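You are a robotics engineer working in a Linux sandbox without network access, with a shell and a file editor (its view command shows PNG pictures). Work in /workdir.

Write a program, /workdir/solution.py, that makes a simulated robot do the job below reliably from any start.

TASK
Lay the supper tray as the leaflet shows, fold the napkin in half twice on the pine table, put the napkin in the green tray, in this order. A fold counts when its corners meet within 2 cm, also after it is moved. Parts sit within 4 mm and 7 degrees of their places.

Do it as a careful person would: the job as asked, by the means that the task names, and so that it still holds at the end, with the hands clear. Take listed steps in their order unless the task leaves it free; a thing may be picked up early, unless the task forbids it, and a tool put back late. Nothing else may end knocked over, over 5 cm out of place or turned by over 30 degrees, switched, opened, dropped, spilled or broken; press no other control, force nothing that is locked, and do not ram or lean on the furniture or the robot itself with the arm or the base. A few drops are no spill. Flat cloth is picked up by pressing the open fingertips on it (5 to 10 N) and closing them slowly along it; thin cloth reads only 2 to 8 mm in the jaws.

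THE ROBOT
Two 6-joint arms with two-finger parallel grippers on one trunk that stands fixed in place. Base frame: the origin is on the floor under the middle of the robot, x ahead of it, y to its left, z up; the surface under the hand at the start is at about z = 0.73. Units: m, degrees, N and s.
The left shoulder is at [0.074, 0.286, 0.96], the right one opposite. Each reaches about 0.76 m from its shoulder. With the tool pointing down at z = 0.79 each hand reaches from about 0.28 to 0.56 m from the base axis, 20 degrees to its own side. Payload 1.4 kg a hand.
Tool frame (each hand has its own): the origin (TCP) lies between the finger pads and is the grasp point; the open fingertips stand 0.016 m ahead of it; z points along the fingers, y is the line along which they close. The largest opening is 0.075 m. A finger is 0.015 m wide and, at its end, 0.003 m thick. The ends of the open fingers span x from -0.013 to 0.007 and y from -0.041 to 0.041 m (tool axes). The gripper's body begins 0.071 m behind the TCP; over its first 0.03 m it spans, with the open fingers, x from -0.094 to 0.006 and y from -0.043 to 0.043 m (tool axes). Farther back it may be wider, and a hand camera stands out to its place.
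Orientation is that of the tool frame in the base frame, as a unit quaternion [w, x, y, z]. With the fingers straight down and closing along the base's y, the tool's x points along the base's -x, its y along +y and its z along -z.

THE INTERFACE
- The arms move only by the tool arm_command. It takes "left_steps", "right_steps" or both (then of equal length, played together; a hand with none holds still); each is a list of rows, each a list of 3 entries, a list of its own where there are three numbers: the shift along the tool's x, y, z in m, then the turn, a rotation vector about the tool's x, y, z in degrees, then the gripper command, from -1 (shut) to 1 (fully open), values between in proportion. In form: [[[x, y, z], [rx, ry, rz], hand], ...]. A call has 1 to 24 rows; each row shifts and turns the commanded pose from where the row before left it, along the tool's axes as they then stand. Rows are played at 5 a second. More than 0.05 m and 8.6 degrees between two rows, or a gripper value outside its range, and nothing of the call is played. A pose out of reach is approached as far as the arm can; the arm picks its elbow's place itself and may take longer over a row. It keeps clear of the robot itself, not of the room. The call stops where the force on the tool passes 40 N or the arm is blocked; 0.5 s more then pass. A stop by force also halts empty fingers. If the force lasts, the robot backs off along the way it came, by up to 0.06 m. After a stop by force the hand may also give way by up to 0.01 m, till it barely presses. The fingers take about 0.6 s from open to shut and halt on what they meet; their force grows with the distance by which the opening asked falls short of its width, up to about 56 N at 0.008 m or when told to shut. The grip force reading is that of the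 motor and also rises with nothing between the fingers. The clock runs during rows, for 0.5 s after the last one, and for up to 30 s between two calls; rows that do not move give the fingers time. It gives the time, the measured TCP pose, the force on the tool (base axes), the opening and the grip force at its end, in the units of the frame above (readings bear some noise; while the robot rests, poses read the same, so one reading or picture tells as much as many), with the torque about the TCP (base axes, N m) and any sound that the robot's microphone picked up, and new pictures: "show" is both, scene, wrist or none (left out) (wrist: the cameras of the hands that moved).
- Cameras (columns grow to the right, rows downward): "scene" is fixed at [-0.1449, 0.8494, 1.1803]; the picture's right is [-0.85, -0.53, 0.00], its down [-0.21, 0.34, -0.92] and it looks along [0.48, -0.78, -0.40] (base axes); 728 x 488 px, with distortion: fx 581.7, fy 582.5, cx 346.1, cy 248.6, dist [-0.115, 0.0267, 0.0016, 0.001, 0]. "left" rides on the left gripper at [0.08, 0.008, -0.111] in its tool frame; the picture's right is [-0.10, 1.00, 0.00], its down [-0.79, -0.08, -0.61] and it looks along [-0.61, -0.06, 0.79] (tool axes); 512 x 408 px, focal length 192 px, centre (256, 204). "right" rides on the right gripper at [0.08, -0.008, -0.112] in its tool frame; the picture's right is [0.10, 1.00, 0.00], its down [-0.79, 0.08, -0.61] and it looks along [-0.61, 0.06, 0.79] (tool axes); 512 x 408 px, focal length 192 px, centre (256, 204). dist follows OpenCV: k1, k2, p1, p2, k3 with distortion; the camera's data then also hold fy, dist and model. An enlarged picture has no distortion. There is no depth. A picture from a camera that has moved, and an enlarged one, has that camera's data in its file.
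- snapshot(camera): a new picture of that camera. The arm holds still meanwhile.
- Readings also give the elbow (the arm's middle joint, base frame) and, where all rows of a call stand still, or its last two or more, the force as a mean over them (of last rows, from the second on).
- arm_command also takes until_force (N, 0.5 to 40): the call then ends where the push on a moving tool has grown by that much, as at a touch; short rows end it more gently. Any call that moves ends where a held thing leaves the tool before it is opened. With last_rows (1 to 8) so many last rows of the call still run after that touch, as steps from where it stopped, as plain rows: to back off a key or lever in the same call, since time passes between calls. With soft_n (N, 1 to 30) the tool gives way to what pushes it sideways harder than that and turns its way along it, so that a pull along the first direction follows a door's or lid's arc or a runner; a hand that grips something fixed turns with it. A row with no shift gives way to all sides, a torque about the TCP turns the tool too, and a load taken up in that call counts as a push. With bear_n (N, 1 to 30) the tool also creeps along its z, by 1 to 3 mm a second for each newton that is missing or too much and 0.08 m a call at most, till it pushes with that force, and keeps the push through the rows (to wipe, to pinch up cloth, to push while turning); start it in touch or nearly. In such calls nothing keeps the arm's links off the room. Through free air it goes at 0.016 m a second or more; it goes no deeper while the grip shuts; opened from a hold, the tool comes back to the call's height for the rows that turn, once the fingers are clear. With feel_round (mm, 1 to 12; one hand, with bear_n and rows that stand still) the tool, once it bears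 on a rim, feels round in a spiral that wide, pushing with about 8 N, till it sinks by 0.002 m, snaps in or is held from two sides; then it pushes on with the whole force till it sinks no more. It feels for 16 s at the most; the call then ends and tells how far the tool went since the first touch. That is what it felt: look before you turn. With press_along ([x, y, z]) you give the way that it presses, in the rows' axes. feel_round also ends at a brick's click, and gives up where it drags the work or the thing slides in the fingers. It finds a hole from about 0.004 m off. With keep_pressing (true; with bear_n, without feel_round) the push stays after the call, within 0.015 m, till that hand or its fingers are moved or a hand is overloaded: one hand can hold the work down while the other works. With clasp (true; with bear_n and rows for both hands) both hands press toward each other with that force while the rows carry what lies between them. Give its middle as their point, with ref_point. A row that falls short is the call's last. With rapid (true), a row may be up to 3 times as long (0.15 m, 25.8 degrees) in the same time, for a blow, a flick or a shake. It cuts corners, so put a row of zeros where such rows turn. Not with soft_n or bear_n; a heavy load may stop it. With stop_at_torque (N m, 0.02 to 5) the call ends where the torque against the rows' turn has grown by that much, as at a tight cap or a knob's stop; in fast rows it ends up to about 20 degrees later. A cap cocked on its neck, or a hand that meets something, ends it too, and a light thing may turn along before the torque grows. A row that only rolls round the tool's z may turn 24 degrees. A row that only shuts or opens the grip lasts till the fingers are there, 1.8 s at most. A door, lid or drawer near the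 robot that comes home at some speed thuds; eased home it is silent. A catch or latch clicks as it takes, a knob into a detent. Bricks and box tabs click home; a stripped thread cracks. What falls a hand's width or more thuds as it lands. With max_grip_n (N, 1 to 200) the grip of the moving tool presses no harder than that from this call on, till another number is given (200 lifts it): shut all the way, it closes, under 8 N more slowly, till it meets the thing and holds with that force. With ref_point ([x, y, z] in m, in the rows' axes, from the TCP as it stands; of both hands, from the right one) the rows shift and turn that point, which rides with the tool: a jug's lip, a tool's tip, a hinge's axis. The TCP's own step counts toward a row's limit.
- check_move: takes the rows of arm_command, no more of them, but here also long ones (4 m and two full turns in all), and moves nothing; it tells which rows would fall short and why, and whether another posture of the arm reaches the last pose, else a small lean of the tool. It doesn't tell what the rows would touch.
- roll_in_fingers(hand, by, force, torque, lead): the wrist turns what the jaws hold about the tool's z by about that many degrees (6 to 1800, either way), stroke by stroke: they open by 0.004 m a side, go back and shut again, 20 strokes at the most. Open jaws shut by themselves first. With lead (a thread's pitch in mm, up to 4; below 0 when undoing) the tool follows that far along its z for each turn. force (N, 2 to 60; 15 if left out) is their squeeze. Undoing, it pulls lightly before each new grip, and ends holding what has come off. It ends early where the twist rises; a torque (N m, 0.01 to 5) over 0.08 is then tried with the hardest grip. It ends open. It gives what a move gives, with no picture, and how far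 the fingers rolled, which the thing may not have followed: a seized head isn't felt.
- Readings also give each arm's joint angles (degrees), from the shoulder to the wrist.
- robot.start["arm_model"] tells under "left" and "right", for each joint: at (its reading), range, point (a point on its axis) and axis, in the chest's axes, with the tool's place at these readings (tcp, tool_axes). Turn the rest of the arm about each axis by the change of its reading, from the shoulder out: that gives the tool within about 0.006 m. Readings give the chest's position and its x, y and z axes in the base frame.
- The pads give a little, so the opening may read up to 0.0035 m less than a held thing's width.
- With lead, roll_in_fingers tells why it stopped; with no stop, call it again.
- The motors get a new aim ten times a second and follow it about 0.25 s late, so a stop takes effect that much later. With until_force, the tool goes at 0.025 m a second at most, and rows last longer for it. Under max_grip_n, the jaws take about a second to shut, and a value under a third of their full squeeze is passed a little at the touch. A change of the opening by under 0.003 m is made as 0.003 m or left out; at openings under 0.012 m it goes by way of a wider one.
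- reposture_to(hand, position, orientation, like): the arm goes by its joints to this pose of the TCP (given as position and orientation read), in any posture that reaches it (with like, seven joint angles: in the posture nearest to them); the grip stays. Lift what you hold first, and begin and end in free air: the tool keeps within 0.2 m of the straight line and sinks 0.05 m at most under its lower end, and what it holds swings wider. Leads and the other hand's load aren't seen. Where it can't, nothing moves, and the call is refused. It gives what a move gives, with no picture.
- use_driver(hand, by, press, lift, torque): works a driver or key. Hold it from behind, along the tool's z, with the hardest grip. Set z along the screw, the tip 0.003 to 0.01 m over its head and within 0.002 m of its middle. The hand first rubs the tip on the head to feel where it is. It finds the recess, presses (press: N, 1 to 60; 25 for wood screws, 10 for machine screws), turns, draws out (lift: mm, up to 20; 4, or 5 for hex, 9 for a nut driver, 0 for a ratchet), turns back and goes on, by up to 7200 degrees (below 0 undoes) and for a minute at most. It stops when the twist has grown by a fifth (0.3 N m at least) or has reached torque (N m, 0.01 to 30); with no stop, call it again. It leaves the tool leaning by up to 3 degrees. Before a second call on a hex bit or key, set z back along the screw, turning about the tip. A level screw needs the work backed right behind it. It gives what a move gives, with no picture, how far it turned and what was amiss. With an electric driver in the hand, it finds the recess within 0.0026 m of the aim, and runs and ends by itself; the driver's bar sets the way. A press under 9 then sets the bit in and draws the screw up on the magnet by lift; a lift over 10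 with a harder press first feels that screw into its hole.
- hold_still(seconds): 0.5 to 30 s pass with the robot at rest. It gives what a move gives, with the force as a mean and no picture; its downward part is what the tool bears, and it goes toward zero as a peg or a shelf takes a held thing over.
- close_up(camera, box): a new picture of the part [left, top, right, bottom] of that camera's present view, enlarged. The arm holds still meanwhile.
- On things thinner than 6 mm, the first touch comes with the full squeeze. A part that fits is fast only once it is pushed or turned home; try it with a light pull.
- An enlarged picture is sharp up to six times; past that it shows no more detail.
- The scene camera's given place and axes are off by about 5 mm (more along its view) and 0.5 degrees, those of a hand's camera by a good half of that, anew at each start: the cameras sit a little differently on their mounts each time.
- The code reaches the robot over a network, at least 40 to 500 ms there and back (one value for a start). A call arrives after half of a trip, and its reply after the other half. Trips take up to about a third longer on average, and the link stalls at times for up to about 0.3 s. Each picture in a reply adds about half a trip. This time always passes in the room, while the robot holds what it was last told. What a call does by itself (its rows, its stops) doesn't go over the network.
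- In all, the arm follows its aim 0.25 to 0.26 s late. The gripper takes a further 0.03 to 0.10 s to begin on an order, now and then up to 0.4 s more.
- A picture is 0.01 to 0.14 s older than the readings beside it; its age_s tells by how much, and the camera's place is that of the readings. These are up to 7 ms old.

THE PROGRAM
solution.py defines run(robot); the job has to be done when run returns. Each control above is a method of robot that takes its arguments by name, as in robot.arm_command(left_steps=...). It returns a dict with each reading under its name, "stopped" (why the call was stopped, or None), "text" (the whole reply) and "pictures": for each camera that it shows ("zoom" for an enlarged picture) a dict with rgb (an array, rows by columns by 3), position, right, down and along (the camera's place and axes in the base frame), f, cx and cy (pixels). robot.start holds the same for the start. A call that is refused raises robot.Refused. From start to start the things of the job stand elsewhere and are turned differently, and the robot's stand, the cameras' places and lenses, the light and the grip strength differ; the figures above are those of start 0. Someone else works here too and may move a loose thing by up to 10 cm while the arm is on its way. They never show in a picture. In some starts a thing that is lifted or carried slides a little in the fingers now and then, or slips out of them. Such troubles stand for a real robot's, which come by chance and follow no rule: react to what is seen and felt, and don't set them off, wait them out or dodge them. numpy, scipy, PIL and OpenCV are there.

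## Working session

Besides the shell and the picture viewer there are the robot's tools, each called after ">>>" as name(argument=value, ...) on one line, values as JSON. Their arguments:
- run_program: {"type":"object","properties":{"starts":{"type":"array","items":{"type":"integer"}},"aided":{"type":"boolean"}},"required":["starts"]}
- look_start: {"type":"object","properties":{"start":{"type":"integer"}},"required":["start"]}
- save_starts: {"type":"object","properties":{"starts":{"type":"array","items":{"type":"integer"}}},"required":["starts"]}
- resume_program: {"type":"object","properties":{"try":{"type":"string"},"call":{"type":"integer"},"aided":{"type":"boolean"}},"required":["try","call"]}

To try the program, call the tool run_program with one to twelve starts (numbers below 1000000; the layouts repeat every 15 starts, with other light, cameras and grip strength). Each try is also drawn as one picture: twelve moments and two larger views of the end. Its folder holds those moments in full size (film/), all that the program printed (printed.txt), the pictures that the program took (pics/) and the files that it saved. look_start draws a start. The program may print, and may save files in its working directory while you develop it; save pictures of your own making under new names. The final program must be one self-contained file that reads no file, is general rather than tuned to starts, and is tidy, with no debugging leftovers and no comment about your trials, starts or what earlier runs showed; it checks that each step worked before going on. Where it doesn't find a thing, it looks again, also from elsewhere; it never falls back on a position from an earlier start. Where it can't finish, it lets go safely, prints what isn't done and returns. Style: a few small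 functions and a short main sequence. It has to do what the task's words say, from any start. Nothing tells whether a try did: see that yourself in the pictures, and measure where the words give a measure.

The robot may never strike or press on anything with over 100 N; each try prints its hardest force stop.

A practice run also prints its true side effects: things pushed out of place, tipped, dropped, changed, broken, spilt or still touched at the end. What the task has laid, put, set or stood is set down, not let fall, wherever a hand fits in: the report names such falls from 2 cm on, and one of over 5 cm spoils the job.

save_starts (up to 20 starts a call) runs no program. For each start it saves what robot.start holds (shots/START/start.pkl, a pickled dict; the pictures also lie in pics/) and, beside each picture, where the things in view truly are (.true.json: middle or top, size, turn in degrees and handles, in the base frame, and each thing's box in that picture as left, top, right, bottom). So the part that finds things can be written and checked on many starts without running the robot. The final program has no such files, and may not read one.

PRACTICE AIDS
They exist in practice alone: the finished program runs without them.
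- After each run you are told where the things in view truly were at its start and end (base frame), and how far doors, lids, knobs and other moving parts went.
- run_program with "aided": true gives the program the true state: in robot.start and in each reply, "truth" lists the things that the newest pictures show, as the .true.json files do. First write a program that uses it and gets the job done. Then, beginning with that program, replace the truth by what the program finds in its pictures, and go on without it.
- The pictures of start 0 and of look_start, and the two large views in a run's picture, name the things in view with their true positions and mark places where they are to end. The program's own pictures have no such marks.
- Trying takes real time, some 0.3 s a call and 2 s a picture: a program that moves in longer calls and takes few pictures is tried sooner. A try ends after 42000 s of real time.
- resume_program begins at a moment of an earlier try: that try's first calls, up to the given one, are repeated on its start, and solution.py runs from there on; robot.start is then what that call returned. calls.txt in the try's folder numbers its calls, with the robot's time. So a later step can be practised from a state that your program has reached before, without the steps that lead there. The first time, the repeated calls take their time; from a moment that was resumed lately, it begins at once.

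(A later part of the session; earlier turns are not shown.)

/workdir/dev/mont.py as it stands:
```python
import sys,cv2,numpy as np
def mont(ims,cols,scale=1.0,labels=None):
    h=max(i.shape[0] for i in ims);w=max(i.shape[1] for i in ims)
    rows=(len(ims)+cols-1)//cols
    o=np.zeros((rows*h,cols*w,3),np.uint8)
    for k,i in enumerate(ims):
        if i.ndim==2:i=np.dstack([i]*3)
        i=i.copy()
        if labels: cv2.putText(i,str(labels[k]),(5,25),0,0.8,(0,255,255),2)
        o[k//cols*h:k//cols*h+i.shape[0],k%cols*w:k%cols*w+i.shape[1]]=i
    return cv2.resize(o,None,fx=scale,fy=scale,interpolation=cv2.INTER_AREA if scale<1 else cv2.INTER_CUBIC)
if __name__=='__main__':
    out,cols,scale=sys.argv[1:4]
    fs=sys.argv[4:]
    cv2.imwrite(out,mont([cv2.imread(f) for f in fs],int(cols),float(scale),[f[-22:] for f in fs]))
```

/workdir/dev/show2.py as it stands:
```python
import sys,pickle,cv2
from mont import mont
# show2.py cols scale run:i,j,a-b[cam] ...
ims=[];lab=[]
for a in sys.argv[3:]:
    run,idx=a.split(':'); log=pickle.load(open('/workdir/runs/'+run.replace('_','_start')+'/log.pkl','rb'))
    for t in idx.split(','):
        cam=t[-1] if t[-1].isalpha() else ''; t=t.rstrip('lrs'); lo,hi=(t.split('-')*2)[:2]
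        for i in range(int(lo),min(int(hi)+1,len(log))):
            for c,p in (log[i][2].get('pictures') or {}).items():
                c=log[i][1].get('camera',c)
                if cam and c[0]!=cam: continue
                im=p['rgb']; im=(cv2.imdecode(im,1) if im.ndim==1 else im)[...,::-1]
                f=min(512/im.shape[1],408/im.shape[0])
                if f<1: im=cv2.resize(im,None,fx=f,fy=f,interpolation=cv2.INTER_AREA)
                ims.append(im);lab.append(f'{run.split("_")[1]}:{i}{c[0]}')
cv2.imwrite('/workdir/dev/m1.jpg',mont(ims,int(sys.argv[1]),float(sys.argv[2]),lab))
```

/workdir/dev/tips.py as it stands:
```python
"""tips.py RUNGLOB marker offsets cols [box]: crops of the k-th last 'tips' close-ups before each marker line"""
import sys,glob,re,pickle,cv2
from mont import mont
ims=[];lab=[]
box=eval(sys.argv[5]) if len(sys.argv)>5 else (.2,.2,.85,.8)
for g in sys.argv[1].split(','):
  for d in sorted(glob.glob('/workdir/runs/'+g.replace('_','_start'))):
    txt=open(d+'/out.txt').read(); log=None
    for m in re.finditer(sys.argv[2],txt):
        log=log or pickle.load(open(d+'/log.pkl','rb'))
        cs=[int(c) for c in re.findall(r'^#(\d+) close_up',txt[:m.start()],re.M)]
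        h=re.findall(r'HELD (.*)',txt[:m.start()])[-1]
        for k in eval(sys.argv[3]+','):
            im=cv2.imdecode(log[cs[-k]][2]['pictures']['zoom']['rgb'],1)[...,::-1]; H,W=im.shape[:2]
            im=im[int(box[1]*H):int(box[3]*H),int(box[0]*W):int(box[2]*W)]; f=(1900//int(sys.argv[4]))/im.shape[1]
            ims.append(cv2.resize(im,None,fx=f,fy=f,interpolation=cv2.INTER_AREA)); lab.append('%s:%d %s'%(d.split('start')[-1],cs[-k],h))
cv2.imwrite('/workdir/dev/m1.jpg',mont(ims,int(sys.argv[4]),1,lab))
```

```bash
cd /workdir; grep -n "Trying\|force\b\|plan \|NOTE spread\|reaching" runs/038_start201/out.txt | cut -c1-200 | head -60; awk '/^#262 /,/^#290 /' runs/038_start201/out.txt | cut -c1-220
```

```text
61:   plan rice bowl 1.46 tilt 0 spins -45 -45
116:   plan relish dish 2.75 tilt 50 spins 15 60
173:   plan tea cup 1.62 tilt 0 spins 45 45
236:   NOTE spread [ 74. -29.   6.] gain 69 slack 138 [0, 2] 
237:   reaching left 23 0.77
238:   reaching right 0 1
256:   NOTE spread [-81. -38.  -3.] gain 153 slack 177 [0, 3] 
257:   reaching left 0 -4.09
258:Trying again: the napkin is out of reach
268:   NOTE spread [ 0. -1.  1.] gain 5 slack 8 [1, 3] 
280:   plan first chopstick 1.59 tilt 0 spins 0 0
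348:   plan second chopstick 1.69 tilt 0 spins 0 0
446:   plan first chopstick 1.71 tilt 0 spins 0 0
466:Trying the first chopstick again: the fingers missed the first chopstick
478:   plan first chopstick 1.7 tilt 0 spins 0 0
497:Trying the first chopstick again: the fingers did not get round the first chopstick
510:   plan first chopstick 1.69 tilt 0 spins 0 0
530:Trying the first chopstick again: the fingers missed the first chopstick
543:   plan first chopstick 1.69 tilt 0 spins 0 0
562:#275 t=394.2 {'max_grip_n': 30} stopped in row 3 (right hand): the force on the tool passed its limit at 48 N (the readings are from after the stop); the commanded pose is now the measured one r4 
568:Trying the first chopstick again: the first chopstick slipped out of the fingers
580:   plan first chopstick 1.7 tilt 0 spins 0 0
605:Trying the first chopstick again: the first chopstick slipped out of the fingers
617:   plan first chopstick 1.7 tilt 0 spins 0 0
732:   NOTE spread [1. 1. 1.] gain 5 slack 9 [1, 3] 
734:   reaching left 5 1
735:   reaching right 2 0.92
759:   reaching left 0 1
760:   reaching left 0 1
761:   reaching right 0 1
762:   reaching right 0 1
764:   reaching left 0 1
765:   reaching left 0 1
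766:   reaching left 0 1
767:   reaching left 0 1
768:   reaching right 0 1
769:   reaching right 0 1
770:   reaching right 0 1
771:   reaching right 3 0.99
784:   reaching right 0 1
801:   reaching right 0 1
802:   reaching right 0 1
803:   reaching right 0 1
804:   reaching right 0 1
805:   reaching right 0 1
809:   reaching right 0 1
810:   reaching right 0 1
813:   reaching right 0 1
815:   reaching right 0 1
816:   reaching right 0 1
817:   reaching right 0 1
828:   reaching right 0 1
831:   reaching right 0 0.79
833:   reaching right 0 0.8
838:   reaching right 0 0.81
841:   reaching right 0 1
843:   reaching right 0 1
848:   reaching right 0 1
851:   reaching right 0 1
853:   reaching right 0 1
#262 close_up {'camera': 'right', 'box': [183, 70, 371, 134]}
   fit r first chopstick 88 54 48 0.11 arm [-0.  0. -0.] [ 0. -0. -0.] at [ 0.2789 -0.3292  0.753 ] [-0.   0.   2.4]
   fit r first chopstick 88 81 80 0.12 arm [-0. -0. -0.] [ 0. -0.  0.] at [ 0.282  -0.3291  0.7532] [-0.   0.  -0.4]
   fit r first chopstick 24 24 24 0.04 arm [ 0. -0.  0.] [0. 0. 0.] at [ 0.282  -0.3291  0.7532] [-0.   0.  -0.4]
   off first chopstick [ 5.7 -0.3  0.1] 0.0
#263 t=379.9   r2 [ 0.295 -0.366  0.929] F[-0.3, 0.4, 0.8] o=8.9 g=0
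   plan first chopstick 1.69 tilt 0 spins 0 0
   way 0 0.5 0.0 0.012
#267 t=385.3   r16 [ 0.274 -0.357  0.821] F[1.1, 0.6, 0.8] o=8.9 g=0
#268 snapshot {'camera': 'right'}
   fit r tray 41 40 40 0.0 arm [ 0.  -0.   0.4] [ 0.  -0.  -0.1] at [ 0.3378 -0.3283  0.73  ] [0.  0.  0.5]
#269 close_up {'camera': 'right', 'box': [233, 0, 302, 253]}
   fit r first chopstick 60 60 60 0.04 arm [ 0.  0. -0.] [ 0.  0. -0.] at [ 0.2831 -0.3293  0.7532] [-0.1 -0.  -0.1]
   fit r first chopstick 24 24 24 0.01 arm [0. 0. 0.] [-0.  0. -0.] at [ 0.2831 -0.3293  0.7532] [-0.1 -0.  -0.1]
#270 t=387.9   r3 [ 0.273 -0.358  0.799] F[1.5, 0.2, 0.4] o=8.9 g=0
   steer [-0.9 -0.1 -0.9]
#271 close_up {'camera': 'right', 'box': [230, 0, 308, 265]}
   fit r first chopstick 58 58 58 0.0 arm [ 0.  0. -0.] [ 0.  0. -0.] at [ 0.2829 -0.3298  0.7533] [-0.1 -0.  -0.3]
   fit r first chopstick 24 24 24 0.0 arm [0. 0. 0.] [ 0. -0.  0.] at [ 0.2829 -0.3298  0.7533] [-0.1 -0.  -0.3]
#272 t=390.0   r3 [ 0.274 -0.357  0.783] F[-1.7, 0.1, 0.8] o=8.9 g=0
   steer [-0.3  1.   1. ]
#273 t=391.2   r2 [ 0.274 -0.358  0.775] F[-1.4, 1.4, 10.0] o=8.7 g=0
   steer [-0.5  0.   4.5]
#274 snapshot {'camera': 'right'}
   ERR first chopstick est-true [ 0.1 -0.   0.3] true-place [ 6.5 -1.   0. ] tilt 0.1 0 yaw -0.8 89.0
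#275 t=394.2 {'max_grip_n': 30} stopped in row 3 (right hand): the force on the tool passed its limit at 48 N (the readings are from after the stop); the commanded pose is now the measured one r4 [ 0.27  -0.359  0.776] F
   way 0.026 0.5 0.0 0.012
#277 t=396.3   r4 [ 0.27 -0.36  0.8 ] F[-0.1, -0.4, -0.9] o=0.0 g=42
#278 t=397.6   r2 [ 0.268 -0.359  0.801] F[-0.5, -0.1, -0.1] o=0.0 g=42
#279 snapshot {'camera': 'right'}
   fit r tray 38 37 37 0.09 arm [-0.1 -0.   0.1] [ 0. -0. -0.] at [ 0.3378 -0.3283  0.73  ] [0.  0.  0.5]
Trying the first chopstick again: the first chopstick slipped out of the fingers
#280 t=400.2   r6 [ 0.266 -0.359  0.859] F[-0.1, -0.2, -1.7] o=0.0 g=42
   way 0 0.5 0.0 0.012
#282 t=404.5   r15 [ 0.295 -0.367  0.929] F[0.3, -1.1, -0.8] o=75.0 g=0
#283 snapshot {'camera': 'right'}
   fit r tray 79 79 79 0.11 arm [-0.5  0.1  0.3] [-0.  -0.1  0.1] at [ 0.3378 -0.3283  0.73  ] [0.  0.  0.5]
   spot first chopstick [ 0.228  0.278 -0.334  0.   ]
#284 close_up {'camera': 'right', 'box': [183, 68, 372, 132]}
   fit r first chopstick 88 88 88 0.11 arm [ 0.2 -0.1  0.6] [0.  0.1 0. ] at [ 0.2814 -0.3308  0.7514] [-0.3  0.  -0.5]
   fit r first chopstick 24 24 24 0.0 arm [ 0. -0.  0.] [0. 0. 0.] at [ 0.2814 -0.3308  0.7514] [-0.3  0.  -0.5]
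   off first chopstick [ 5.1 -2.  -1.6] 0.4
#285 t=412.3   r2 [ 0.295 -0.367  0.929] F[-0.2, 0.1, -0.2] o=10.0 g=0
   plan first chopstick 1.7 tilt 0 spins 0 0
   way 0 0.5 0.0 0.012
#289 t=417.6   r16 [ 0.275 -0.358  0.819] F[0.4, 0.5, 1.3] o=10.0 g=0
#290 snapshot {'camera': 'right'}
```

```bash
cd /workdir; sed -n 270,730p runs/038_start201/out.txt | grep -v "fit r\|way \|steer\|close_up.*'box': \[[12][0-9][0-9], [0-9]*, [23]" | grep "ERR.*chop\|off .*chop\|snapshot\|Trying\|126, 70\|plan" | cut -c1-130 | head -90
```

```text
#121 snapshot {'camera': 'right'}
   off first chopstick [ 13.6 304.5  -6.2] 0.2
   plan first chopstick 1.59 tilt 0 spins 0 0
#128 snapshot {'camera': 'right'}
#134 snapshot {'camera': 'right'}
   ERR first chopstick est-true [-1.6  2.1 -0.1] true-place [ 14.5 303.   -6. ] tilt 0.1 0 yaw 5.6 96.0
#139 snapshot {'camera': 'right'}
   ERR first chopstick est-true [ 1.1 -2.3 -1.5] true-place [ 1.5 -1.  30. ] tilt 1.0 0 yaw 0.2 90.0
#143 snapshot {'camera': 'right'}
   ERR first chopstick est-true [ 1.3 -1.5  0.2] true-place [-1.5  1.  16. ] tilt 0.4 1 yaw -0.1 90.0
#149 snapshot {'camera': 'right'}
   ERR first chopstick est-true [ 0.3 -0.5 15.2] true-place [-0.5  0.   1. ] tilt 0.4 1 yaw -0.1 90.0
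#152 snapshot {'camera': 'right'}
   off first chopstick [-1.7 -0.5  0.1] 0.1
#156 snapshot {'camera': 'right'}
   off second chopstick [ 40.5 308.1  -6.3] 0.2
   plan second chopstick 1.69 tilt 0 spins 0 0
#163 snapshot {'camera': 'right'}
#169 snapshot {'camera': 'right'}
   ERR second chopstick est-true [-1.7  2.  -0.2] true-place [ 41. 307.  -6.] tilt 0.1 0 yaw 5.6 96.0
#175 snapshot {'camera': 'right'}
   ERR second chopstick est-true [ 1.2 -0.6 -1.5] true-place [ 1.  0. 28.] tilt 0.8 0 yaw 0.4 91.0
#179 snapshot {'camera': 'right'}
   ERR second chopstick est-true [ 0.9 -0.3 -0.6] true-place [-1. -1. 18.] tilt 0.8 1 yaw -0.2 90.0
#185 snapshot {'camera': 'right'}
   ERR second chopstick est-true [-1.1 -1.3 16.4] true-place [1. 0. 1.] tilt 0.8 1 yaw -0.2 90.0
#188 snapshot {'camera': 'right'}
   off second chopstick [0.4 0.  0.1] 0.1
#194 snapshot {'camera': 'right'}
#204 snapshot {'camera': 'right'}
   off first chopstick [ 3.9  1.2 -1.2] 0.9
   off second chopstick [ 0.2  0.5 -1.1] 1.0
   off first chopstick [ 3.9  1.2 -1.2] 0.9
   plan first chopstick 1.71 tilt 0 spins 0 0
#215 snapshot {'camera': 'right'}
#221 snapshot {'camera': 'right'}
   ERR first chopstick est-true [ 0.5 -0.8 -1.3] true-place [3.5 1.  0. ] tilt 0.1 0 yaw -0.7 90.0
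Trying the first chopstick again: the fingers missed the first chopstick
#226 snapshot {'camera': 'right'}
   off first chopstick [ 6.1 -0.5 -1. ] 0.2
   plan first chopstick 1.7 tilt 0 spins 0 0
#233 snapshot {'camera': 'right'}
#239 snapshot {'camera': 'right'}
   ERR first chopstick est-true [-0.8  0.7 -1.4] true-place [7.5 0.  0. ] tilt 0.1 0 yaw -1.5 89.0
Trying the first chopstick again: the fingers did not get round the first chopstick
#243 snapshot {'camera': 'right'}
   off first chopstick [ 5.6 -0.1  0. ] 0.0
   plan first chopstick 1.69 tilt 0 spins 0 0
#250 snapshot {'camera': 'right'}
#256 snapshot {'camera': 'right'}
   ERR first chopstick est-true [-0.5  0.  -0.2] true-place [7.5 0.  0. ] tilt 0.1 0 yaw -1.4 89.0
Trying the first chopstick again: the fingers missed the first chopstick
#261 snapshot {'camera': 'right'}
   off first chopstick [ 5.7 -0.3  0.1] 0.0
   plan first chopstick 1.69 tilt 0 spins 0 0
#268 snapshot {'camera': 'right'}
#274 snapshot {'camera': 'right'}
   ERR first chopstick est-true [ 0.1 -0.   0.3] true-place [ 6.5 -1.   0. ] tilt 0.1 0 yaw -0.8 89.0
#279 snapshot {'camera': 'right'}
Trying the first chopstick again: the first chopstick slipped out of the fingers
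#283 snapshot {'camera': 'right'}
   off first chopstick [ 5.1 -2.  -1.6] 0.4
   plan first chopstick 1.7 tilt 0 spins 0 0
#290 snapshot {'camera': 'right'}
#296 snapshot {'camera': 'right'}
   ERR first chopstick est-true [ 0.2 -0.6 -1.3] true-place [ 5.5 -1.   0. ] tilt 0.1 0 yaw -0.9 89.0
#301 snapshot {'camera': 'right'}
Trying the first chopstick again: the first chopstick slipped out of the fingers
#305 snapshot {'camera': 'right'}
   off first chopstick [ 5.2 -2.6 -1.7] 0.3
   plan first chopstick 1.7 tilt 0 spins 0 0
#312 snapshot {'camera': 'right'}
#318 snapshot {'camera': 'right'}
   ERR first chopstick est-true [ 1.2  1.3 -1.4] true-place [ 4.5 -2.   0. ] tilt 0.1 0 yaw -0.7 89.0
#323 snapshot {'camera': 'right'}
   ERR first chopstick est-true [0.7 0.2 0.7] true-place [ 1.5 -1.  26. ] tilt 0.9 1 yaw 0.5 91.0
#327 snapshot {'camera': 'right'}
   ERR first chopstick est-true [0.3 0.4 0.7] true-place [-1.5 -1.  15. ] tilt 0.4 1 yaw 0.1 90.0
#333 snapshot {'camera': 'right'}
   ERR first chopstick est-true [-0.7  1.4 15.7] true-place [-0.5 -2.   0. ] tilt 0.4 1 yaw 0.1 90.0
#336 snapshot {'camera': 'right'}
   off first chopstick [-0.6 -1.4  0.1] 0.1
FINAL   ERR first chopstick est-true [-0.1  0.6  0.1] true-place [-0.5 -2.   0. ] tilt 0.1 0 yaw -0.5 89.0
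FINAL   ERR second chopstick est-true [-3.8  3.5 -1.2] true-place [ 4. -3.  0.] tilt 1.0 0 yaw -0.4 90.0
#342 snapshot {'camera': 'right'}
#352 snapshot {'camera': 'right'}
   off first chopstick [-0.7 -0.6 -1. ] 0.9
   off second chopstick [-1.8 -2.1 -1.1] 1.0
FINAL   ERR first chopstick est-true [-0.2  1.4 -1. ] true-place [-0.5 -2.   0. ] tilt 0.9 0 yaw -0.5 89.0
FINAL   ERR second chopstick est-true [ 0.2  0.9 -1.1] true-place [-2. -3.  0.] tilt 1.0 0 yaw 0.9 91.0
```

```bash
cd /workdir; for r in 034 035 036 038; do for d in runs/${r}_start*; do echo -n "$(basename $d) "; grep "^FINAL.*chopstick" $d/out.txt | sed 's/.*true-place \(\[[^]]*\]\).*/\1/' | tr -s ' ' | tr '\n' ' '; echo " plans $(grep -c 'plan .* chopstick' $d/out.txt)"; done; done
```

```text
034_start150 [-1.5 -1. 0. ] [-3. -1. 0.]  plans 2
034_start151 [1.5 0. 0. ] [-1. -1. 0.]  plans 2
034_start152 [-1.5 -1. 0. ] [-2. -3. 0.]  plans 2
034_start153 [-0.5 2. 0. ] [-3. 2. 0.]  plans 2
034_start154 [0.5 1. 0. ] [-2. 0. 0.]  plans 2
034_start156 [0.5 0. 0. ] [-0. 0. 0.]  plans 2
034_start158 [-0.5 -1. 0. ] [-1. -1. 0.]  plans 2
034_start160 [-0.5 -1. 0. ] [-1. 0. 0.]  plans 2
034_start161 [-0.5 -1. 0. ] [-2. 1. 0.]  plans 2
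034_start162 [-1.5 -2. 0. ] [-2. -2. 0.]  plans 2
034_start163 [-1.5 0. 0. ] [-3. -1. 0.]  plans 2
034_start164 [ 0.5 -2. -1. ] [-3. -2. 0.]  plans 2
035_start165 [0.5 0. 0. ] [-1. -1. 0.]  plans 2
035_start167 [-3.5 0. 0. ] [ 3. -1. 0.]  plans 4
035_start168 [0.5 1. 0. ] [-1. 1. 0.]  plans 2
035_start169 [-2.5 3. 0. ] [-3. 2. 0.]  plans 2
035_start170 [0.5 2. 0. ] [1. 3. 0.]  plans 2
035_start171 [-0.5 0. 0. ] [-1. 0. 0.]  plans 2
035_start172 [-2.5 0. 0. ] [-1. -2. 0.]  plans 3
035_start174 [-2.5 -1. 0. ] [ 3. -1. 0.]  plans 3
035_start175 [-1.5 2. 0. ] [-2. 0. 0.]  plans 2
035_start176 [-0.5 1. 0. ] [-2. 0. 0.]  plans 2
035_start177 [0.5 0. 0. ] [-1. -2. 0.]  plans 2
035_start178 [1.5 1. 0. ] [0. 1. 0.]  plans 2
036_start180 [-0.5 -1. 0. ] [-2. -2. 0.]  plans 2
036_start181 [ 0.5 -1. 0. ] [0. 0. 0.]  plans 2
036_start182 [-0.5 0. 0. ] [-2. -1. 0.]  plans 2
036_start184 [-0.5 0. 0. ] [-1. 1. 0.]  plans 2
036_start185 [0.5 1. 0. ] [-1. 1. 0.]  plans 2
036_start186 [1.5 0. 0. ] [-2. 0. 0.]  plans 2
036_start187 [-0.5 2. 0. ] [-1. 2. 0.]  plans 2
036_start188 [1.5 0. 0. ] [-1. -2. 0.]  plans 2
036_start189 [0.5 0. 0. ] [-1. -1. 0.]  plans 2
036_start190 [ 1.5 -2. 0. ] [ 0. -1. 0.]  plans 2
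036_start191 [-1.5 0. 0. ] [-2. -1. 0.]  plans 2
036_start194  plans 2
038_start196 [-0.5 0. 0. ] [-1. 1. 0.]  plans 2
038_start197 [-0.5 0. 0. ] [-2. -1. 0.]  plans 2
038_start198 [1.5 2. 0. ] [-1. 2. 0.] [1.5 2. 0. ] [-1. 2. 0.]  plans 3
038_start199 [-0.5 -1. 0. ] [-1. -1. 0.]  plans 2
038_start200 [1.5 1. 0. ] [-1. 1. 0.]  plans 2
038_start201 [-0.5 -2. 0. ] [ 4. -3. 0.] [-0.5 -2. 0. ] [-2. -3. 0.]  plans 8
038_start203 [0.5 0. 0. ] [-1. 1. 0.]  plans 2
038_start204  plans 0
038_start205 [1.5 0. 0. ] [-1. -1. 0.]  plans 2
038_start207 [-0.5 0. 0. ] [-1. 1. 0.] [-0.5 0. 0. ] [-1. 1. 0.]  plans 2
038_start208 [1.5 1. 0. ] [0. 0. 0.]  plans 2
038_start209 [-0.5 -2. 0. ] [-2. -3. 0.]  plans 2
```

```bash
cd /workdir; awk '/^#188 /,/^#204 /' runs/038_start201/out.txt | cut -c1-170; echo; for d in runs/038_start* ; do echo -n "$(basename $d) "; grep -B7 -m1 "^#.*r3 .* o=\(1[5-9]\|2[0-1]\)\.[0-9] g=.*$" /dev/null; awk '/o=3[3-5]\.[0-9] g=0/{f=1} f&&/steer/{s=$0} f&&/126, 70/{print s, p; exit} {p=$0}' $d/out.txt | cut -c1-140; done; cd dev; python3 show2.py 3 1.2 038_201:199,221,274 038_198:201,237
```

```text
#188 snapshot {'camera': 'right'}
   fit r tray 43 43 43 0.1 arm [ 0.2  0.3 -0. ] [ 0. -0. -0.] at [ 0.3379 -0.3283  0.73  ] [0.  0.  0.5]
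#189 close_up {'camera': 'right', 'box': [231, 0, 301, 255]}
   fit r second chopstick 57 57 57 0.08 arm [ 0. -0. -0.] [ 0.  0. -0.] at [ 0.2883 -0.3287  0.7531] [-0.1  0.  -0. ]
   fit r second chopstick 24 24 24 0.0 arm [-0. -0. -0.] [ 0. -0. -0.] at [ 0.2883 -0.3287  0.7531] [-0.1  0.  -0. ]
   off second chopstick [0.4 0.  0.1] 0.1
#190 t=276.5   r2 [ 0.279 -0.358  0.815] F[-0.1, -0.9, -0.2] o=33.7 g=0
   way 0 0.5 0.0 0.012
#193 t=279.1   r5 [ 0.275 -0.344  0.799] F[-0.4, -0.2, 1.0] o=33.7 g=0
#194 snapshot {'camera': 'right'}
   fit r tray 38 35 35 0.0 arm [-0.  -0.  -0.1] [ 0.  0. -0.] at [ 0.3378 -0.3283  0.73  ] [0.  0.  0.5]
#195 t=281.4   r3 [ 0.274 -0.344  0.779] F[-0.5, -0.8, 1.0] o=33.7 g=0
   steer [ 0.2  0.1 -1.5]
#196 t=282.4   r1 [ 0.271 -0.344  0.773] F[-0.4, 0.6, 1.7] o=33.7 g=0
   steer [-3.1  0.6 -0.2]
#197 t=283.5   r1 [ 0.277 -0.345  0.769] F[0.6, 0.7, 0.4] o=33.7 g=0
   steer [ 2.6 -0.5  0.3]
#198 t=285.1   r3 [ 0.276 -0.345  0.769] F[-0.2, 0.5, 0.2] o=17.7 g=0
#199 close_up {'camera': 'right', 'box': [126, 70, 386, 278]}
#200 t=287.3   r2 [ 0.276 -0.345  0.769] F[-0.2, 0.6, -0.8] o=29.7 g=0
#201 t=289.8   r8 [ 0.271 -0.345  0.815] F[-1.1, 1.0, -1.5] o=29.7 g=0
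   steer [-3.1 -1.  -2.8]
   way 0 0.5 0.0 0.012
#203 t=293.3   r11 [ 0.344 -0.344  0.909] F[-2.5, 0.2, -1.1] o=75.0 g=0
#204 snapshot {'camera': 'right'}

038_start196    steer [-0.2  0.6 -0.5] #199 t=237.7   r3 [ 0.225 -0.288  0.76 ] F[0.6, -0.2, -0.5] o=19.0 g=0
038_start197    steer [-0.2  0.1  0.1] #201 t=286.0   r3 [ 0.278 -0.339  0.762] F[-0.2, 0.3, 0.0] o=18.0 g=0
038_start198    steer [-0.7 -0.8 -0.3] #200 t=235.1   r3 [ 0.227 -0.286  0.762] F[-0.5, 0.8, -0.4] o=19.1 g=0
038_start199    steer [-0.8  0.4 -0.2] #219 t=342.6   r3 [ 0.326 -0.34   0.766] F[-0.8, 0.1, 0.8] o=17.6 g=0
038_start200    steer [ 0.4  0.  -0.8] #191 t=261.3   r3 [ 0.321 -0.29   0.761] F[-1.1, -0.5, 0.9] o=17.9 g=0
038_start201    steer [ 2.6 -0.5  0.3] #198 t=285.1   r3 [ 0.276 -0.345  0.769] F[-0.2, 0.5, 0.2] o=17.7 g=0
038_start203    steer [-0.  -0.5 -0.2] #196 t=213.3   r3 [ 0.226 -0.291  0.76 ] F[-0.1, -0.7, -0.2] o=17.9 g=0
038_start204 038_start205    steer [-1.2  0.7 -1.3] #284 t=303.4   r3 [ 0.326 -0.387  0.759] F[-0.4, 0.0, -0.5] o=17.9 g=0
038_start207    steer [0.4 0.3 0.5] #202 t=235.5   r3 [ 0.223 -0.39   0.766] F[0.1, 0.3, 0.0] o=17.6 g=0
038_start208    steer [ 0.6 -0.2  0.5] #253 t=233.9   r3 [ 0.228 -0.287  0.763] F[0.5, -0.4, 0.2] o=17.9 g=0
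038_start209    steer [-0.9  0.3  0.7] #197 t=239.3   r3 [ 0.28  -0.386  0.761] F[-0.1, 0.3, 0.0] o=18.0 g=0
```

View /workdir/dev/m1.jpg

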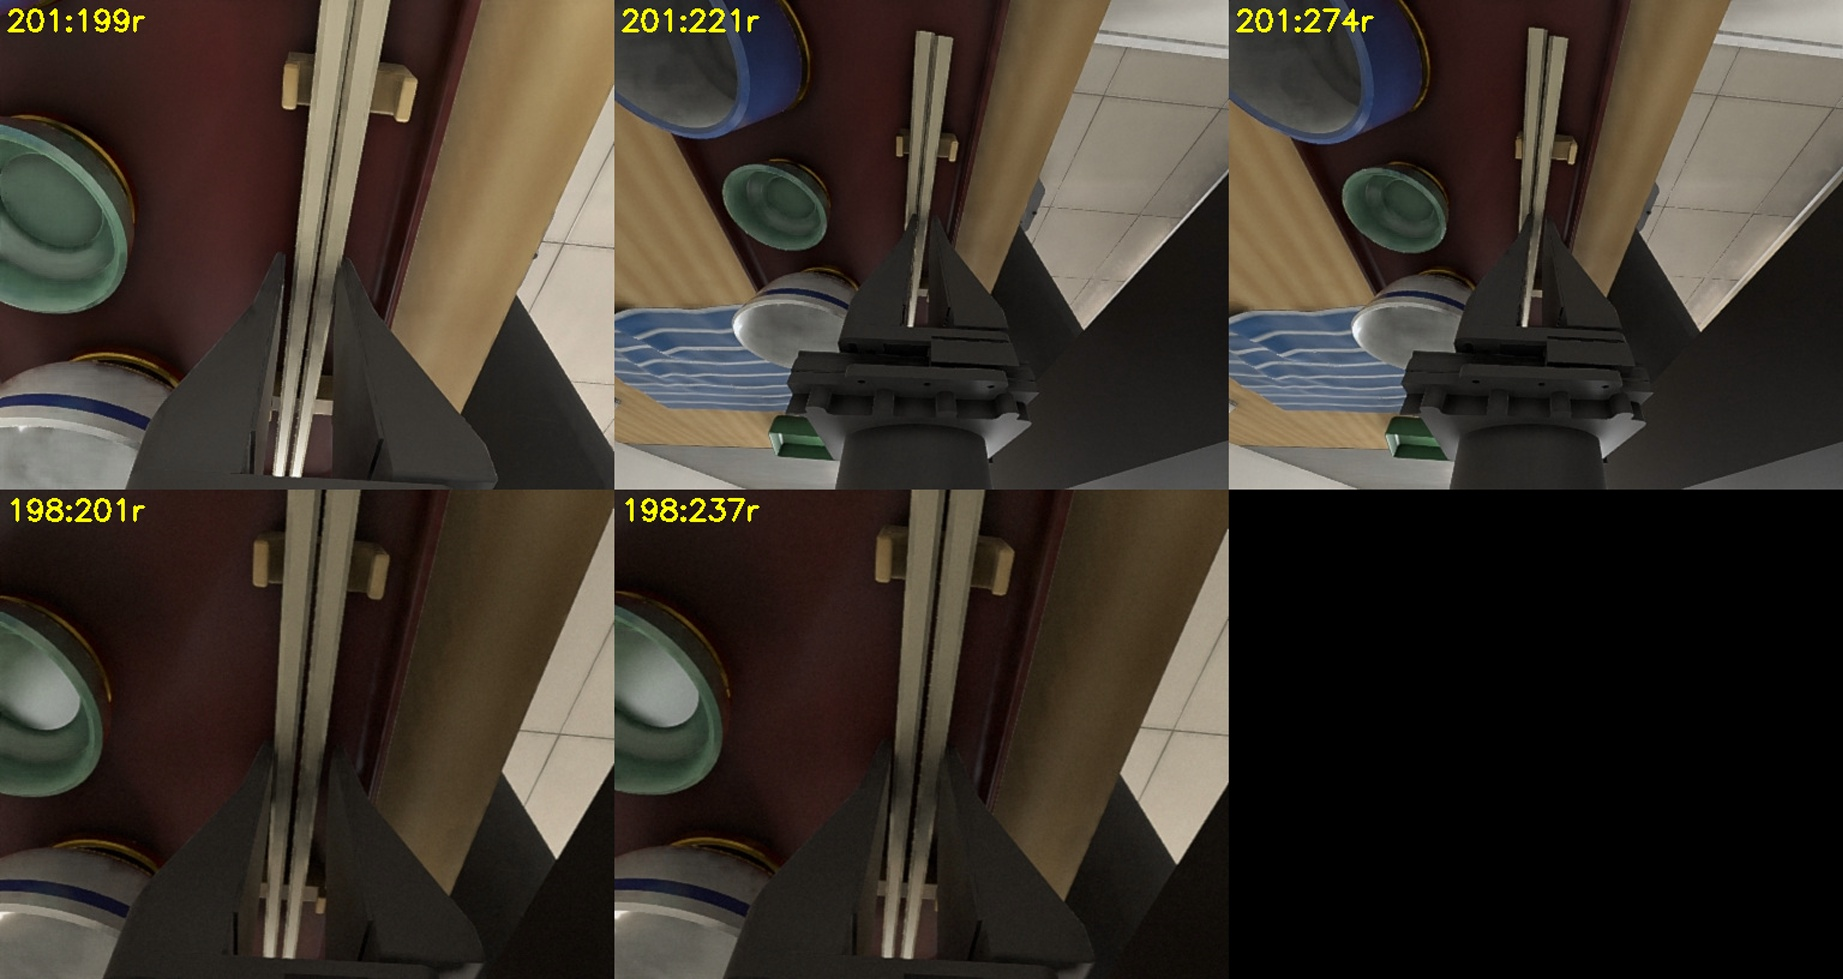

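```bash
cd /workdir; for d in 034_start154 035_start169 036_start184 038_start199; do echo == $d; grep "NOTE lever\|NOTE caught\|NOTE spread\|corners \[\[\|napkin seen\|Trying again" runs/$d/out.txt | cut -c1-150 | head -42; done
```

```text
== 034_start154
   corners [[741, 153], [421, 173], [401, -149], [715, -173]] [1, 0, 1, 1]
  napkin seen [[0.726, -0.18, 0.731], [0.748, 0.142, 0.731], [0.426, 0.169, 0.735], [0.405, -0.153, 0.731]] 0.738 1.0
   NOTE spread [-3. -3.  8.] gain 20 slack 1 [0, 2] 
   corners [[721, 165], [419, 171], [421, -151], [733, -151]] [1, 0, 1, 1]
  napkin seen [[0.745, -0.158, 0.731], [0.727, 0.157, 0.731], [0.426, 0.169, 0.735], [0.423, -0.154, 0.731]] 0.748 0.98
   NOTE spread [-4. -9.  3.] gain 10 slack 20 [0, 2] caught
Trying again: a stroke was stopped: stopped in row 5 (left hand): the held thing left the tool; the commanded pose is now the measured one
   corners [[723, 169], [419, 171], [409, -137], [723, -153]] [1, 0, 1, 1]
  napkin seen [[0.735, -0.159, 0.731], [0.732, 0.159, 0.731], [0.426, 0.169, 0.735], [0.413, -0.141, 0.731]] 0.744 0.99
   NOTE spread [  0. -16.   5.] gain 25 slack 17 [0, 2] 
   corners [[711, 181], [417, 169], [423, -157], [737, -143]] [1, 0, 1, 1]
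  napkin seen [[0.745, -0.154, 0.731], [0.719, 0.168, 0.731], [0.427, 0.165, 0.735], [0.422, -0.156, 0.731]] 0.745 0.99
   NOTE spread [ -1. -12.   0.] gain 9 slack 11 [0, 2] caught
Trying again: a stroke was stopped: stopped in row 4 (left hand): the held thing left the tool; the commanded pose is now the measured one
   corners [[719, 179], [413, 165], [413, -139], [727, -147]] [1, 1, 1, 1]
  napkin seen [[0.738, -0.155, 0.731], [0.726, 0.168, 0.731], [0.427, 0.165, 0.735], [0.415, -0.14, 0.731]] 0.741 0.99
   NOTE spread [ -2. -19.   3.] gain 21 slack 18 [1, 2] 
   corners [[713, 185], [413, 167], [421, -157], [735, -147]] [1, 0, 1, 1]
  napkin seen [[0.744, -0.155, 0.731], [0.717, 0.167, 0.731], [0.425, 0.159, 0.735], [0.421, -0.159, 0.731]] 0.744 0.99
   NOTE spread [ -0. -15.   0.] gain 10 slack 6 [0, 2] caught
Trying again: a stroke was stopped: stopped in row 4 (left hand): the held thing left the tool; the commanded pose is now the measured one
   corners [[713, 183], [411, 165], [419, -149], [731, -143]] [1, 0, 1, 1]
  napkin seen [[0.739, -0.155, 0.731], [0.72, 0.167, 0.731], [0.425, 0.159, 0.735], [0.417, -0.149, 0.731]] 0.744 1.0
   NOTE spread [  1. -19.   1.] gain 17 slack 12 [0, 2] 
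   corners [[725, 167], [417, 167], [421, -153], [735, -165]] [1, 0, 1, 1]
  napkin seen [[0.744, -0.172, 0.731], [0.732, 0.151, 0.731], [0.425, 0.159, 0.735], [0.422, -0.156, 0.731]] 0.741 1.0
   NOTE spread [-7. -7.  3.] gain 10 slack 14 [0, 2] 
   corners [[723, 165], [419, 169], [421, -153], [729, -167]] [1, 0, 1, 1]
  napkin seen [[0.744, -0.172, 0.731], [0.73, 0.148, 0.731], [0.425, 0.159, 0.735], [0.421, -0.155, 0.731]] 0.743 0.99
   NOTE spread [-5. -6.  4.] gain 10 slack 17 [0, 2] caught
   NOTE lever 0.5 -0.7 0.0016 [ 10. -38.   2.]
   NOTE caught [ -16. -102.    5.] [0.424, 0.245, 0.745] -79.0 0
   NOTE lever 0.5 5.1 0.0016 [ 11. -36.   2.]
   NOTE caught [ -17. -103.    5.] [0.424, 0.245, 0.745] -79.0 0
   NOTE lever 0.7 10.4 0.0017 [ 11. -38.   3.]
   NOTE caught [ -17. -103.    5.] [0.424, 0.245, 0.745] -79.0 0
   NOTE lever 0.7 16.0 0.0017 [ 11. -41.   4.]
   NOTE caught [ -22. -110.    1.] [0.424, 0.245, 0.745] -79.0 0
   NOTE lever 0.7 22.1 0.0016 [ 11. -42.   5.]
   NOTE caught [ -22. -114.    1.] [0.424, 0.245, 0.745] -79.0 0
   NOTE lever 1 29.0 0.0016 [ 11. -44.   7.]
   NOTE caught [ -24. -120.    1.] [0.424, 0.247, 0.745] -79.0 0
== 035_start169
   corners [[743, 151], [423, 173], [402, -155], [722, -176]] [1, 0, 1, 1]
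  napkin seen [[0.726, -0.18, 0.731], [0.748, 0.142, 0.731], [0.426, 0.169, 0.735], [0.405, -0.153, 0.731]] 0.738 1.0
   NOTE spread [-8. -7.  5.] gain 16 slack 0 [1, 3] 
   corners [[729, 151], [423, 171], [407, -153], [725, -175]] [1, 0, 1, 1]
  napkin seen [[0.728, -0.178, 0.731], [0.732, 0.145, 0.731], [0.426, 0.169, 0.735], [0.409, -0.152, 0.731]] 0.744 1.0
   NOTE spread [-5. -7.  4.] gain 14 slack 13 [0, 2] caught
   NOTE lever 0.5 -0.8 0.002 [ 10. -37.   3.]
   NOTE caught [ -15. -103.    5.] [0.426, 0.255, 0.745] -80.0 0
   NOTE lever 0.7 4.1 0.002 [ 11. -35.   4.]
   NOTE caught [ -15. -103.    5.] [0.426, 0.255, 0.745] -80.0 0
   NOTE lever 0.7 9.8 0.0022 [ 11. -36.   4.]
   NOTE caught [ -15. -103.    5.] [0.426, 0.255, 0.745] -80.0 0
   NOTE lever 0.7 15.2 0.0028 [ 11. -37.   5.]
   NOTE caught [ -15. -103.    5.] [0.426, 0.255, 0.745] -80.0 0
   NOTE lever 0.8 20.7 0.0038 [ 11. -39.   7.]
   NOTE caught [ -15. -111.   14.] [0.426, 0.255, 0.745] -80.0 0
   NOTE lever 1 27.0 0.0018 [ 11. -40.   8.]
   NOTE caught [ -15. -113.   13.] [0.426, 0.255, 0.745] -80.0 0
   NOTE lever 1.3 34.1 0.0018 [ 11. -41.  10.]
   NOTE caught [ -19. -107.    2.] [0.419, 0.264, 0.745] -82.0 0
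   corners [[735, 160], [417, 167], [392, -131], [707, -166]] [1, 0, 0, 1]
  napkin seen [[0.71, -0.17, 0.731], [0.731, 0.153, 0.731], [0.416, 0.159, 0.732], [0.394, -0.129, 0.731]] 0.75 0.99
   NOTE spread [  3. -20.   7.] gain 67 slack 0 [1, 3] 
   corners [[728, 160], [417, 158], [413, -157], [730, -169]] [1, 1, 1, 1]
  napkin seen [[0.734, -0.171, 0.731], [0.725, 0.152, 0.731], [0.418, 0.152, 0.731], [0.412, -0.155, 0.731]] 0.74 0.99
   NOTE spread [-7. -8.  3.] gain 10 slack 8 [0, 2] 
   corners [[730, 160], [419, 160], [415, -157], [732, -169]] [1, 1, 1, 1]
  napkin seen [[0.734, -0.171, 0.731], [0.725, 0.152, 0.731], [0.418, 0.152, 0.731], [0.412, -0.155, 0.731]] 0.74 0.99
   NOTE spread [-10.  -8.   3.] gain 11 slack 8 [0, 2] 
   corners [[720, 156], [407, 146], [411, -169], [728, -173]] [1, 1, 1, 1]
  napkin seen [[0.731, -0.174, 0.731], [0.716, 0.149, 0.731], [0.406, 0.139, 0.731], [0.409, -0.168, 0.731]] 0.74 1.0
   NOTE spread [-2.  0.  1.] gain 1 slack 7 [1, 2] 
   corners [[625, 77], [464, 62], [494, -264], [650, -257]] [1, 1, 1, 1]
  napkin seen [[0.648, -0.258, 0.731], [0.622, 0.065, 0.733], [0.617, 0.07, 0.731], [0.648, -0.243, 0.731]] 0.746 0.53
   corners [[678, -31], [497, -100], [490, -255], [645, -254]] [1, 1, 1, 1]
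  napkin seen [[0.648, -0.252, 0.731], [0.583, -0.195, 0.732], [0.702, -0.099, 0.731], [0.646, -0.238, 0.731]] 0.764 0.34
Trying again: the napkin's corners do not meet
   corners [[676, -31], [499, -98], [490, -255], [647, -254]] [1, 1, 1, 1]
  napkin seen [[0.648, -0.252, 0.731], [0.583, -0.195, 0.732], [0.702, -0.099, 0.731], [0.646, -0.238, 0.731]] 0.764 0.34
Trying again: the napkin's corners do not meet
   corners [[676, -31], [499, -100], [490, -255], [645, -252]] [1, 1, 1, 1]
  napkin seen [[0.648, -0.252, 0.731], [0.583, -0.195, 0.732], [0.702, -0.099, 0.731], [0.646, -0.238, 0.731]] 0.764 0.34
== 036_start184
   corners [[743, 148], [423, 171], [403, -157], [723, -178]] [1, 0, 1, 1]
  napkin seen [[0.726, -0.18, 0.731], [0.748, 0.142, 0.731], [0.426, 0.169, 0.735], [0.405, -0.153, 0.731]] 0.738 1.0
   NOTE spread [-5. -0.  7.] gain 17 slack 0 [1, 3] 
   corners [[720, 164], [423, 168], [419, -157], [734, -159]] [1, 0, 1, 1]
  napkin seen [[0.742, -0.16, 0.731], [0.726, 0.158, 0.731], [0.426, 0.169, 0.735], [0.42, -0.154, 0.731]] 0.747 0.98
   NOTE spread [-1. -7.  3.] gain 10 slack 15 [0, 2] caught
   NOTE lever 0.5 -1.2 0.0042 [ 11. -35.   4.]
   NOTE caught [ -16. -103.    5.] [0.425, 0.256, 0.745] -80.0 0
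   NOTE lever 0.7 3.8 0.0019 [ 11. -33.   4.]
   NOTE caught [ -16. -103.    5.] [0.425, 0.256, 0.745] -80.0 0
   NOTE lever 0.7 8.9 0.0019 [ 11. -33.   5.]
   NOTE caught [ -16. -103.    5.] [0.425, 0.256, 0.745] -80.0 0
   NOTE lever 0.7 14.0 0.0019 [ 12. -34.   5.]
   NOTE caught [ -16. -103.    5.] [0.425, 0.256, 0.745] -80.0 0
   NOTE lever 0.8 19.0 0.0019 [ 12. -35.   6.]
   NOTE caught [ -16. -103.    5.] [0.425, 0.256, 0.745] -80.0 0
   NOTE lever 1 24.2 0.0019 [ 12. -36.   8.]
   NOTE caught [ -16. -104.    5.] [0.425, 0.256, 0.745] -80.0 0
   NOTE lever 1.3 29.6 0.0023 [ 12. -37.   9.]
   NOTE caught [ -15. -105.    5.] [0.425, 0.256, 0.745] -80.0 0
   NOTE lever 1.6 35.8 0.0023 [ 11. -38.  12.]
   NOTE caught [ -21. -106.    1.] [0.423, 0.259, 0.745] -81.0 0
   corners [[735, 173], [419, 167], [397, -131], [717, -159]] [1, 0, 0, 1]
  napkin seen [[0.72, -0.159, 0.731], [0.736, 0.163, 0.731], [0.419, 0.159, 0.731], [0.4, -0.127, 0.731]] 0.75 0.99
   NOTE spread [  3. -23.   7.] gain 71 slack 0 [1, 3] caught
   NOTE lever 0.5 -0.4 0.0027 [ 14. -39.   6.]
   NOTE caught [ -15. -119.    1.] [0.421, 0.266, 0.745] -82.0 0
   NOTE lever 0.7 5.2 0.0027 [ 14. -37.   6.]
   NOTE caught [ -15. -120.    1.] [0.421, 0.266, 0.745] -82.0 0
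   NOTE lever 0.7 11.2 0.0027 [ 14. -37.   5.]
   NOTE caught [ -15. -120.    1.] [0.421, 0.266, 0.745] -82.0 0
   NOTE lever 0.7 16.6 0.0027 [ 14. -35.   5.]
   NOTE caught [ -15. -121.    1.] [0.421, 0.266, 0.745] -82.0 0
   NOTE lever 0.8 22.1 0.0027 [ 14. -35.   5.]
   NOTE caught [ -15. -121.    1.] [0.421, 0.266, 0.745] -82.0 0
   NOTE lever 1 27.3 0.0027 [ 14. -35.   4.]
   NOTE caught [ -15. -123.    1.] [0.421, 0.266, 0.745] -82.0 0
   NOTE lever 1.3 32.4 0.0027 [ 14. -35.   6.]
   NOTE caught [ -29. -105.    3.] [0.417, 0.27, 0.745] -82.0 0
   corners [[724, 181], [405, 166], [386, -106], [699, -147]] [1, 0, 0, 1]
  napkin seen [[0.702, -0.146, 0.731], [0.722, 0.177, 0.731], [0.403, 0.162, 0.733], [0.393, -0.099, 0.731]] 0.746 0.95
   NOTE spread [ 17. -36.   8.] gain 135 slack 0 [1, 3] 
== 038_start199
   corners [[747, 150], [424, 176], [402, -153], [722, -177]] [1, 0, 1, 1]
  napkin seen [[0.726, -0.18, 0.731], [0.748, 0.142, 0.731], [0.426, 0.169, 0.735], [0.405, -0.153, 0.731]] 0.738 1.0
   NOTE spread [-6.  1.  8.] gain 17 slack 0 [1, 3] 
   corners [[730, 161], [423, 174], [412, -153], [725, -166]] [1, 0, 1, 1]
  napkin seen [[0.731, -0.169, 0.731], [0.73, 0.152, 0.731], [0.426, 0.169, 0.735], [0.413, -0.153, 0.731]] 0.744 1.0
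   NOTE spread [-2. -4.  5.] gain 14 slack 8 [0, 2] caught
   NOTE lever 0.5 -0.9 0.0017 [ 10. -36.   5.]
   NOTE caught [ -16. -103.    5.] [0.427, 0.267, 0.745] -79.0 0
   NOTE lever 0.7 4.7 0.0017 [ 11. -33.   5.]
   NOTE caught [ -16. -103.    5.] [0.427, 0.267, 0.745] -79.0 0
   NOTE lever 0.7 10.0 0.0017 [ 10. -33.   5.]
   NOTE caught [ -17. -103.    5.] [0.428, 0.266, 0.745] -79.0 0
   NOTE lever 0.7 15.2 0.0017 [ 11. -33.   4.]
   NOTE caught [ -16. -103.    5.] [0.428, 0.265, 0.745] -79.0 0
   NOTE lever 0.8 20.5 0.0017 [ 12. -33.   4.]
   NOTE caught [ -16. -103.    5.] [0.428, 0.265, 0.745] -79.0 0
   NOTE lever 1 25.9 0.0017 [ 12. -34.   6.]
   NOTE caught [ -16. -103.    5.] [0.428, 0.265, 0.745] -79.0 0
   NOTE lever 1.3 31.0 0.0017 [ 11. -35.   8.]
   NOTE caught [ -17. -103.    5.] [0.424, 0.266, 0.745] -80.0 0
   corners [[721, 175], [409, 171], [394, -129], [707, -154]] [1, 0, 0, 1]
  napkin seen [[0.711, -0.156, 0.731], [0.719, 0.167, 0.731], [0.421, 0.168, 0.735], [0.396, -0.129, 0.731]] 0.757 0.99
   NOTE spread [ 15. -19.   6.] gain 80 slack 0 [1, 3] 
   corners [[728, 172], [419, 168], [421, -153], [738, -153]] [1, 0, 1, 1]
  napkin seen [[0.741, -0.155, 0.731], [0.723, 0.165, 0.731], [0.421, 0.168, 0.735], [0.421, -0.153, 0.731]] 0.743 0.99
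   NOTE spread [-6. -9.  3.] gain 11 slack 8 [0, 2] 
   corners [[726, 172], [417, 168], [421, -153], [736, -153]] [1, 0, 1, 1]
  napkin seen [[0.741, -0.155, 0.731], [0.723, 0.165, 0.731], [0.421, 0.168, 0.735], [0.421, -0.153, 0.731]] 0.743 0.99
   NOTE spread [-4. -9.  3.] gain 11 slack 10 [0, 2] 
   corners [[721, 172], [420, 169], [423, -156], [736, -155]] [1, 0, 1, 1]
  napkin seen [[0.743, -0.157, 0.731], [0.718, 0.165, 0.731], [0.421, 0.168, 0.735], [0.423, -0.154, 0.731]] 0.745 0.97
   NOTE spread [-3. -8.  2.] gain 9 slack 12 [0, 2] caught
   NOTE lever 0.5 -1.0 0.0031 [  8. -34.   5.]
   NOTE caught [ -15. -103.    5.] [0.424, 0.265, 0.745] -81.0 0
   NOTE lever 0.7 4.2 0.0028 [  9. -31.   5.]
   NOTE caught [ -15. -103.    5.] [0.424, 0.265, 0.745] -81.0 0
   NOTE lever 0.7 9.5 0.0025 [  8. -31.   5.]
   NOTE caught [ -15. -103.    5.] [0.424, 0.265, 0.745] -81.0 0
   NOTE lever 0.7 14.7 0.0025 [  9. -29.   5.]
   NOTE caught [ -15. -103.    5.] [0.424, 0.265, 0.745] -81.0 0
   NOTE lever 0.8 19.7 0.0025 [  8. -29.   5.]
   NOTE caught [ -15. -103.    5.] [0.424, 0.265, 0.745] -81.0 0
```

```bash
cd /workdir; grep -B8 -m1 "NOTE lever" runs/038_start199/out.txt | cut -c1-150;  grep -A22 -m1 "NOTE lever" runs/038_start199/out.txt | grep "^#" | cut -c1-150; cd dev; python3 tips.py '038_199,036_184' 'NOTE lever 0.5' 1 3 2>&1 | tail -1; grep -n "126, 70" ../runs/038_start199/out.txt | head -5;  grep -n "126, 70" ../runs/036_start184/out.txt | head -5
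```

```text
#115 t=187.0 {'show': 'wrist'}  l12 [0.447 0.129 0.796] F[-0.1, 0.0, 0.0] o=50.1 g=0
   fit l green tray 23 23 23 0.11 arm [ 0.2 -0.2 -0.3] [-0.1 -0.   0. ] at [0.4182 0.2759 0.73  ] [ 0.   0.  10.1]
#116 t=188.6 {'max_grip_n': 200}  l2 [0.446 0.13  0.769] F[0.1, 0.2, -0.3] o=50.1 g=0
#117 t=190.8   l6 [0.446 0.131 0.749] F[-0.3, -1.6, 12.2] o=49.8 g=0
   drift press [0.3 0.1 3.7][ 0.1 -0.1 -0. ]
#118 t=194.8   l6 [0.445 0.133 0.749] F[-0.3, 0.1, 12.6] o=22.4 g=0
#119 t=196.6   l1 [0.443 0.134 0.748] F[0.3, 0.5, 12.4] o=1.7 g=51
#120 close_up {'camera': 'left', 'box': [126, 70, 386, 278]}
   NOTE lever 0.5 -0.9 0.0017 [ 10. -36.   5.]
#121 t=198.6 {'rapid': True}  l2 [0.444 0.138 0.75 ] F[-0.4, -0.4, 11.8] o=1.7 g=51
#122 t=199.9 {'rapid': True}  l2 [0.443 0.139 0.751] F[-0.3, 0.0, 10.8] o=1.7 g=51
#123 t=201.3 {'rapid': True}  l2 [0.444 0.141 0.752] F[0.1, 0.4, 10.1] o=1.7 g=51
#124 t=202.7 {'rapid': True}  l2 [0.444 0.143 0.753] F[0.3, 0.2, 9.7] o=1.7 g=51
#125 t=204.1 {'rapid': True}  l2 [0.444 0.143 0.755] F[1.9, -1.0, 11.7] o=1.7 g=51
#126 t=205.5 {'rapid': True}  l2 [0.443 0.144 0.758] F[-0.4, -0.9, 10.4] o=1.7 g=51
#127 t=206.7   l1 [0.443 0.144 0.758] F[0.1, -1.8, 8.3] o=1.7 g=51
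#128 t=208.4   l1 [0.447 0.137 0.767] F[2.0, -0.1, 2.9] o=15.4 g=0
#129 t=210.3   l5 [0.42  0.139 0.765] F[-0.9, 1.5, 0.2] o=15.7 g=0
#130 close_up {'camera': 'left', 'box': [126, 70, 386, 278]}
IndexError: list index out of range
258:#120 close_up {'camera': 'left', 'box': [126, 70, 386, 278]}
281:#130 close_up {'camera': 'left', 'box': [126, 70, 386, 278]}
462:#220 close_up {'camera': 'right', 'box': [126, 70, 386, 278]}
526:#243 close_up {'camera': 'left', 'box': [126, 70, 386, 278]}
552:#254 close_up {'camera': 'left', 'box': [126, 70, 386, 278]}
258:#120 close_up {'camera': 'left', 'box': [126, 70, 386, 278]}
284:#131 close_up {'camera': 'left', 'box': [126, 70, 386, 278]}
301:#138 close_up {'camera': 'left', 'box': [126, 70, 386, 278]}
324:#148 close_up {'camera': 'left', 'box': [126, 70, 386, 278]}
518:#244 close_up {'camera': 'right', 'box': [126, 70, 386, 278]}
```

```bash
cd /workdir/dev; grep -n "126, 70\|NOTE lever 0.5" ../runs/034_start154/out.txt ../runs/035_start169/out.txt | head -12; python3 show2.py 4 0.95 038_199:115,120,130,243 036_184:115,120,131,138
```

```text
../runs/034_start154/out.txt:271:#130 close_up {'camera': 'left', 'box': [126, 70, 386, 278]}
../runs/034_start154/out.txt:308:#144 close_up {'camera': 'left', 'box': [126, 70, 386, 278]}
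../runs/034_start154/out.txt:347:#158 close_up {'camera': 'left', 'box': [126, 70, 386, 278]}
../runs/034_start154/out.txt:400:#178 close_up {'camera': 'left', 'box': [126, 70, 386, 278]}
../runs/034_start154/out.txt:403:#181 close_up {'camera': 'left', 'box': [126, 70, 386, 278]}
../runs/034_start154/out.txt:404:   NOTE lever 0.5 -0.7 0.0016 [ 10. -38.   2.]
../runs/034_start154/out.txt:406:#183 close_up {'camera': 'left', 'box': [126, 70, 386, 278]}
../runs/034_start154/out.txt:408:   NOTE lever 0.5 5.1 0.0016 [ 11. -36.   2.]
../runs/034_start154/out.txt:410:#185 close_up {'camera': 'left', 'box': [126, 70, 386, 278]}
../runs/034_start154/out.txt:414:#187 close_up {'camera': 'left', 'box': [126, 70, 386, 278]}
../runs/034_start154/out.txt:418:#189 close_up {'camera': 'left', 'box': [126, 70, 386, 278]}
../runs/034_start154/out.txt:422:#191 close_up {'camera': 'left', 'box': [126, 70, 386, 278]}
```

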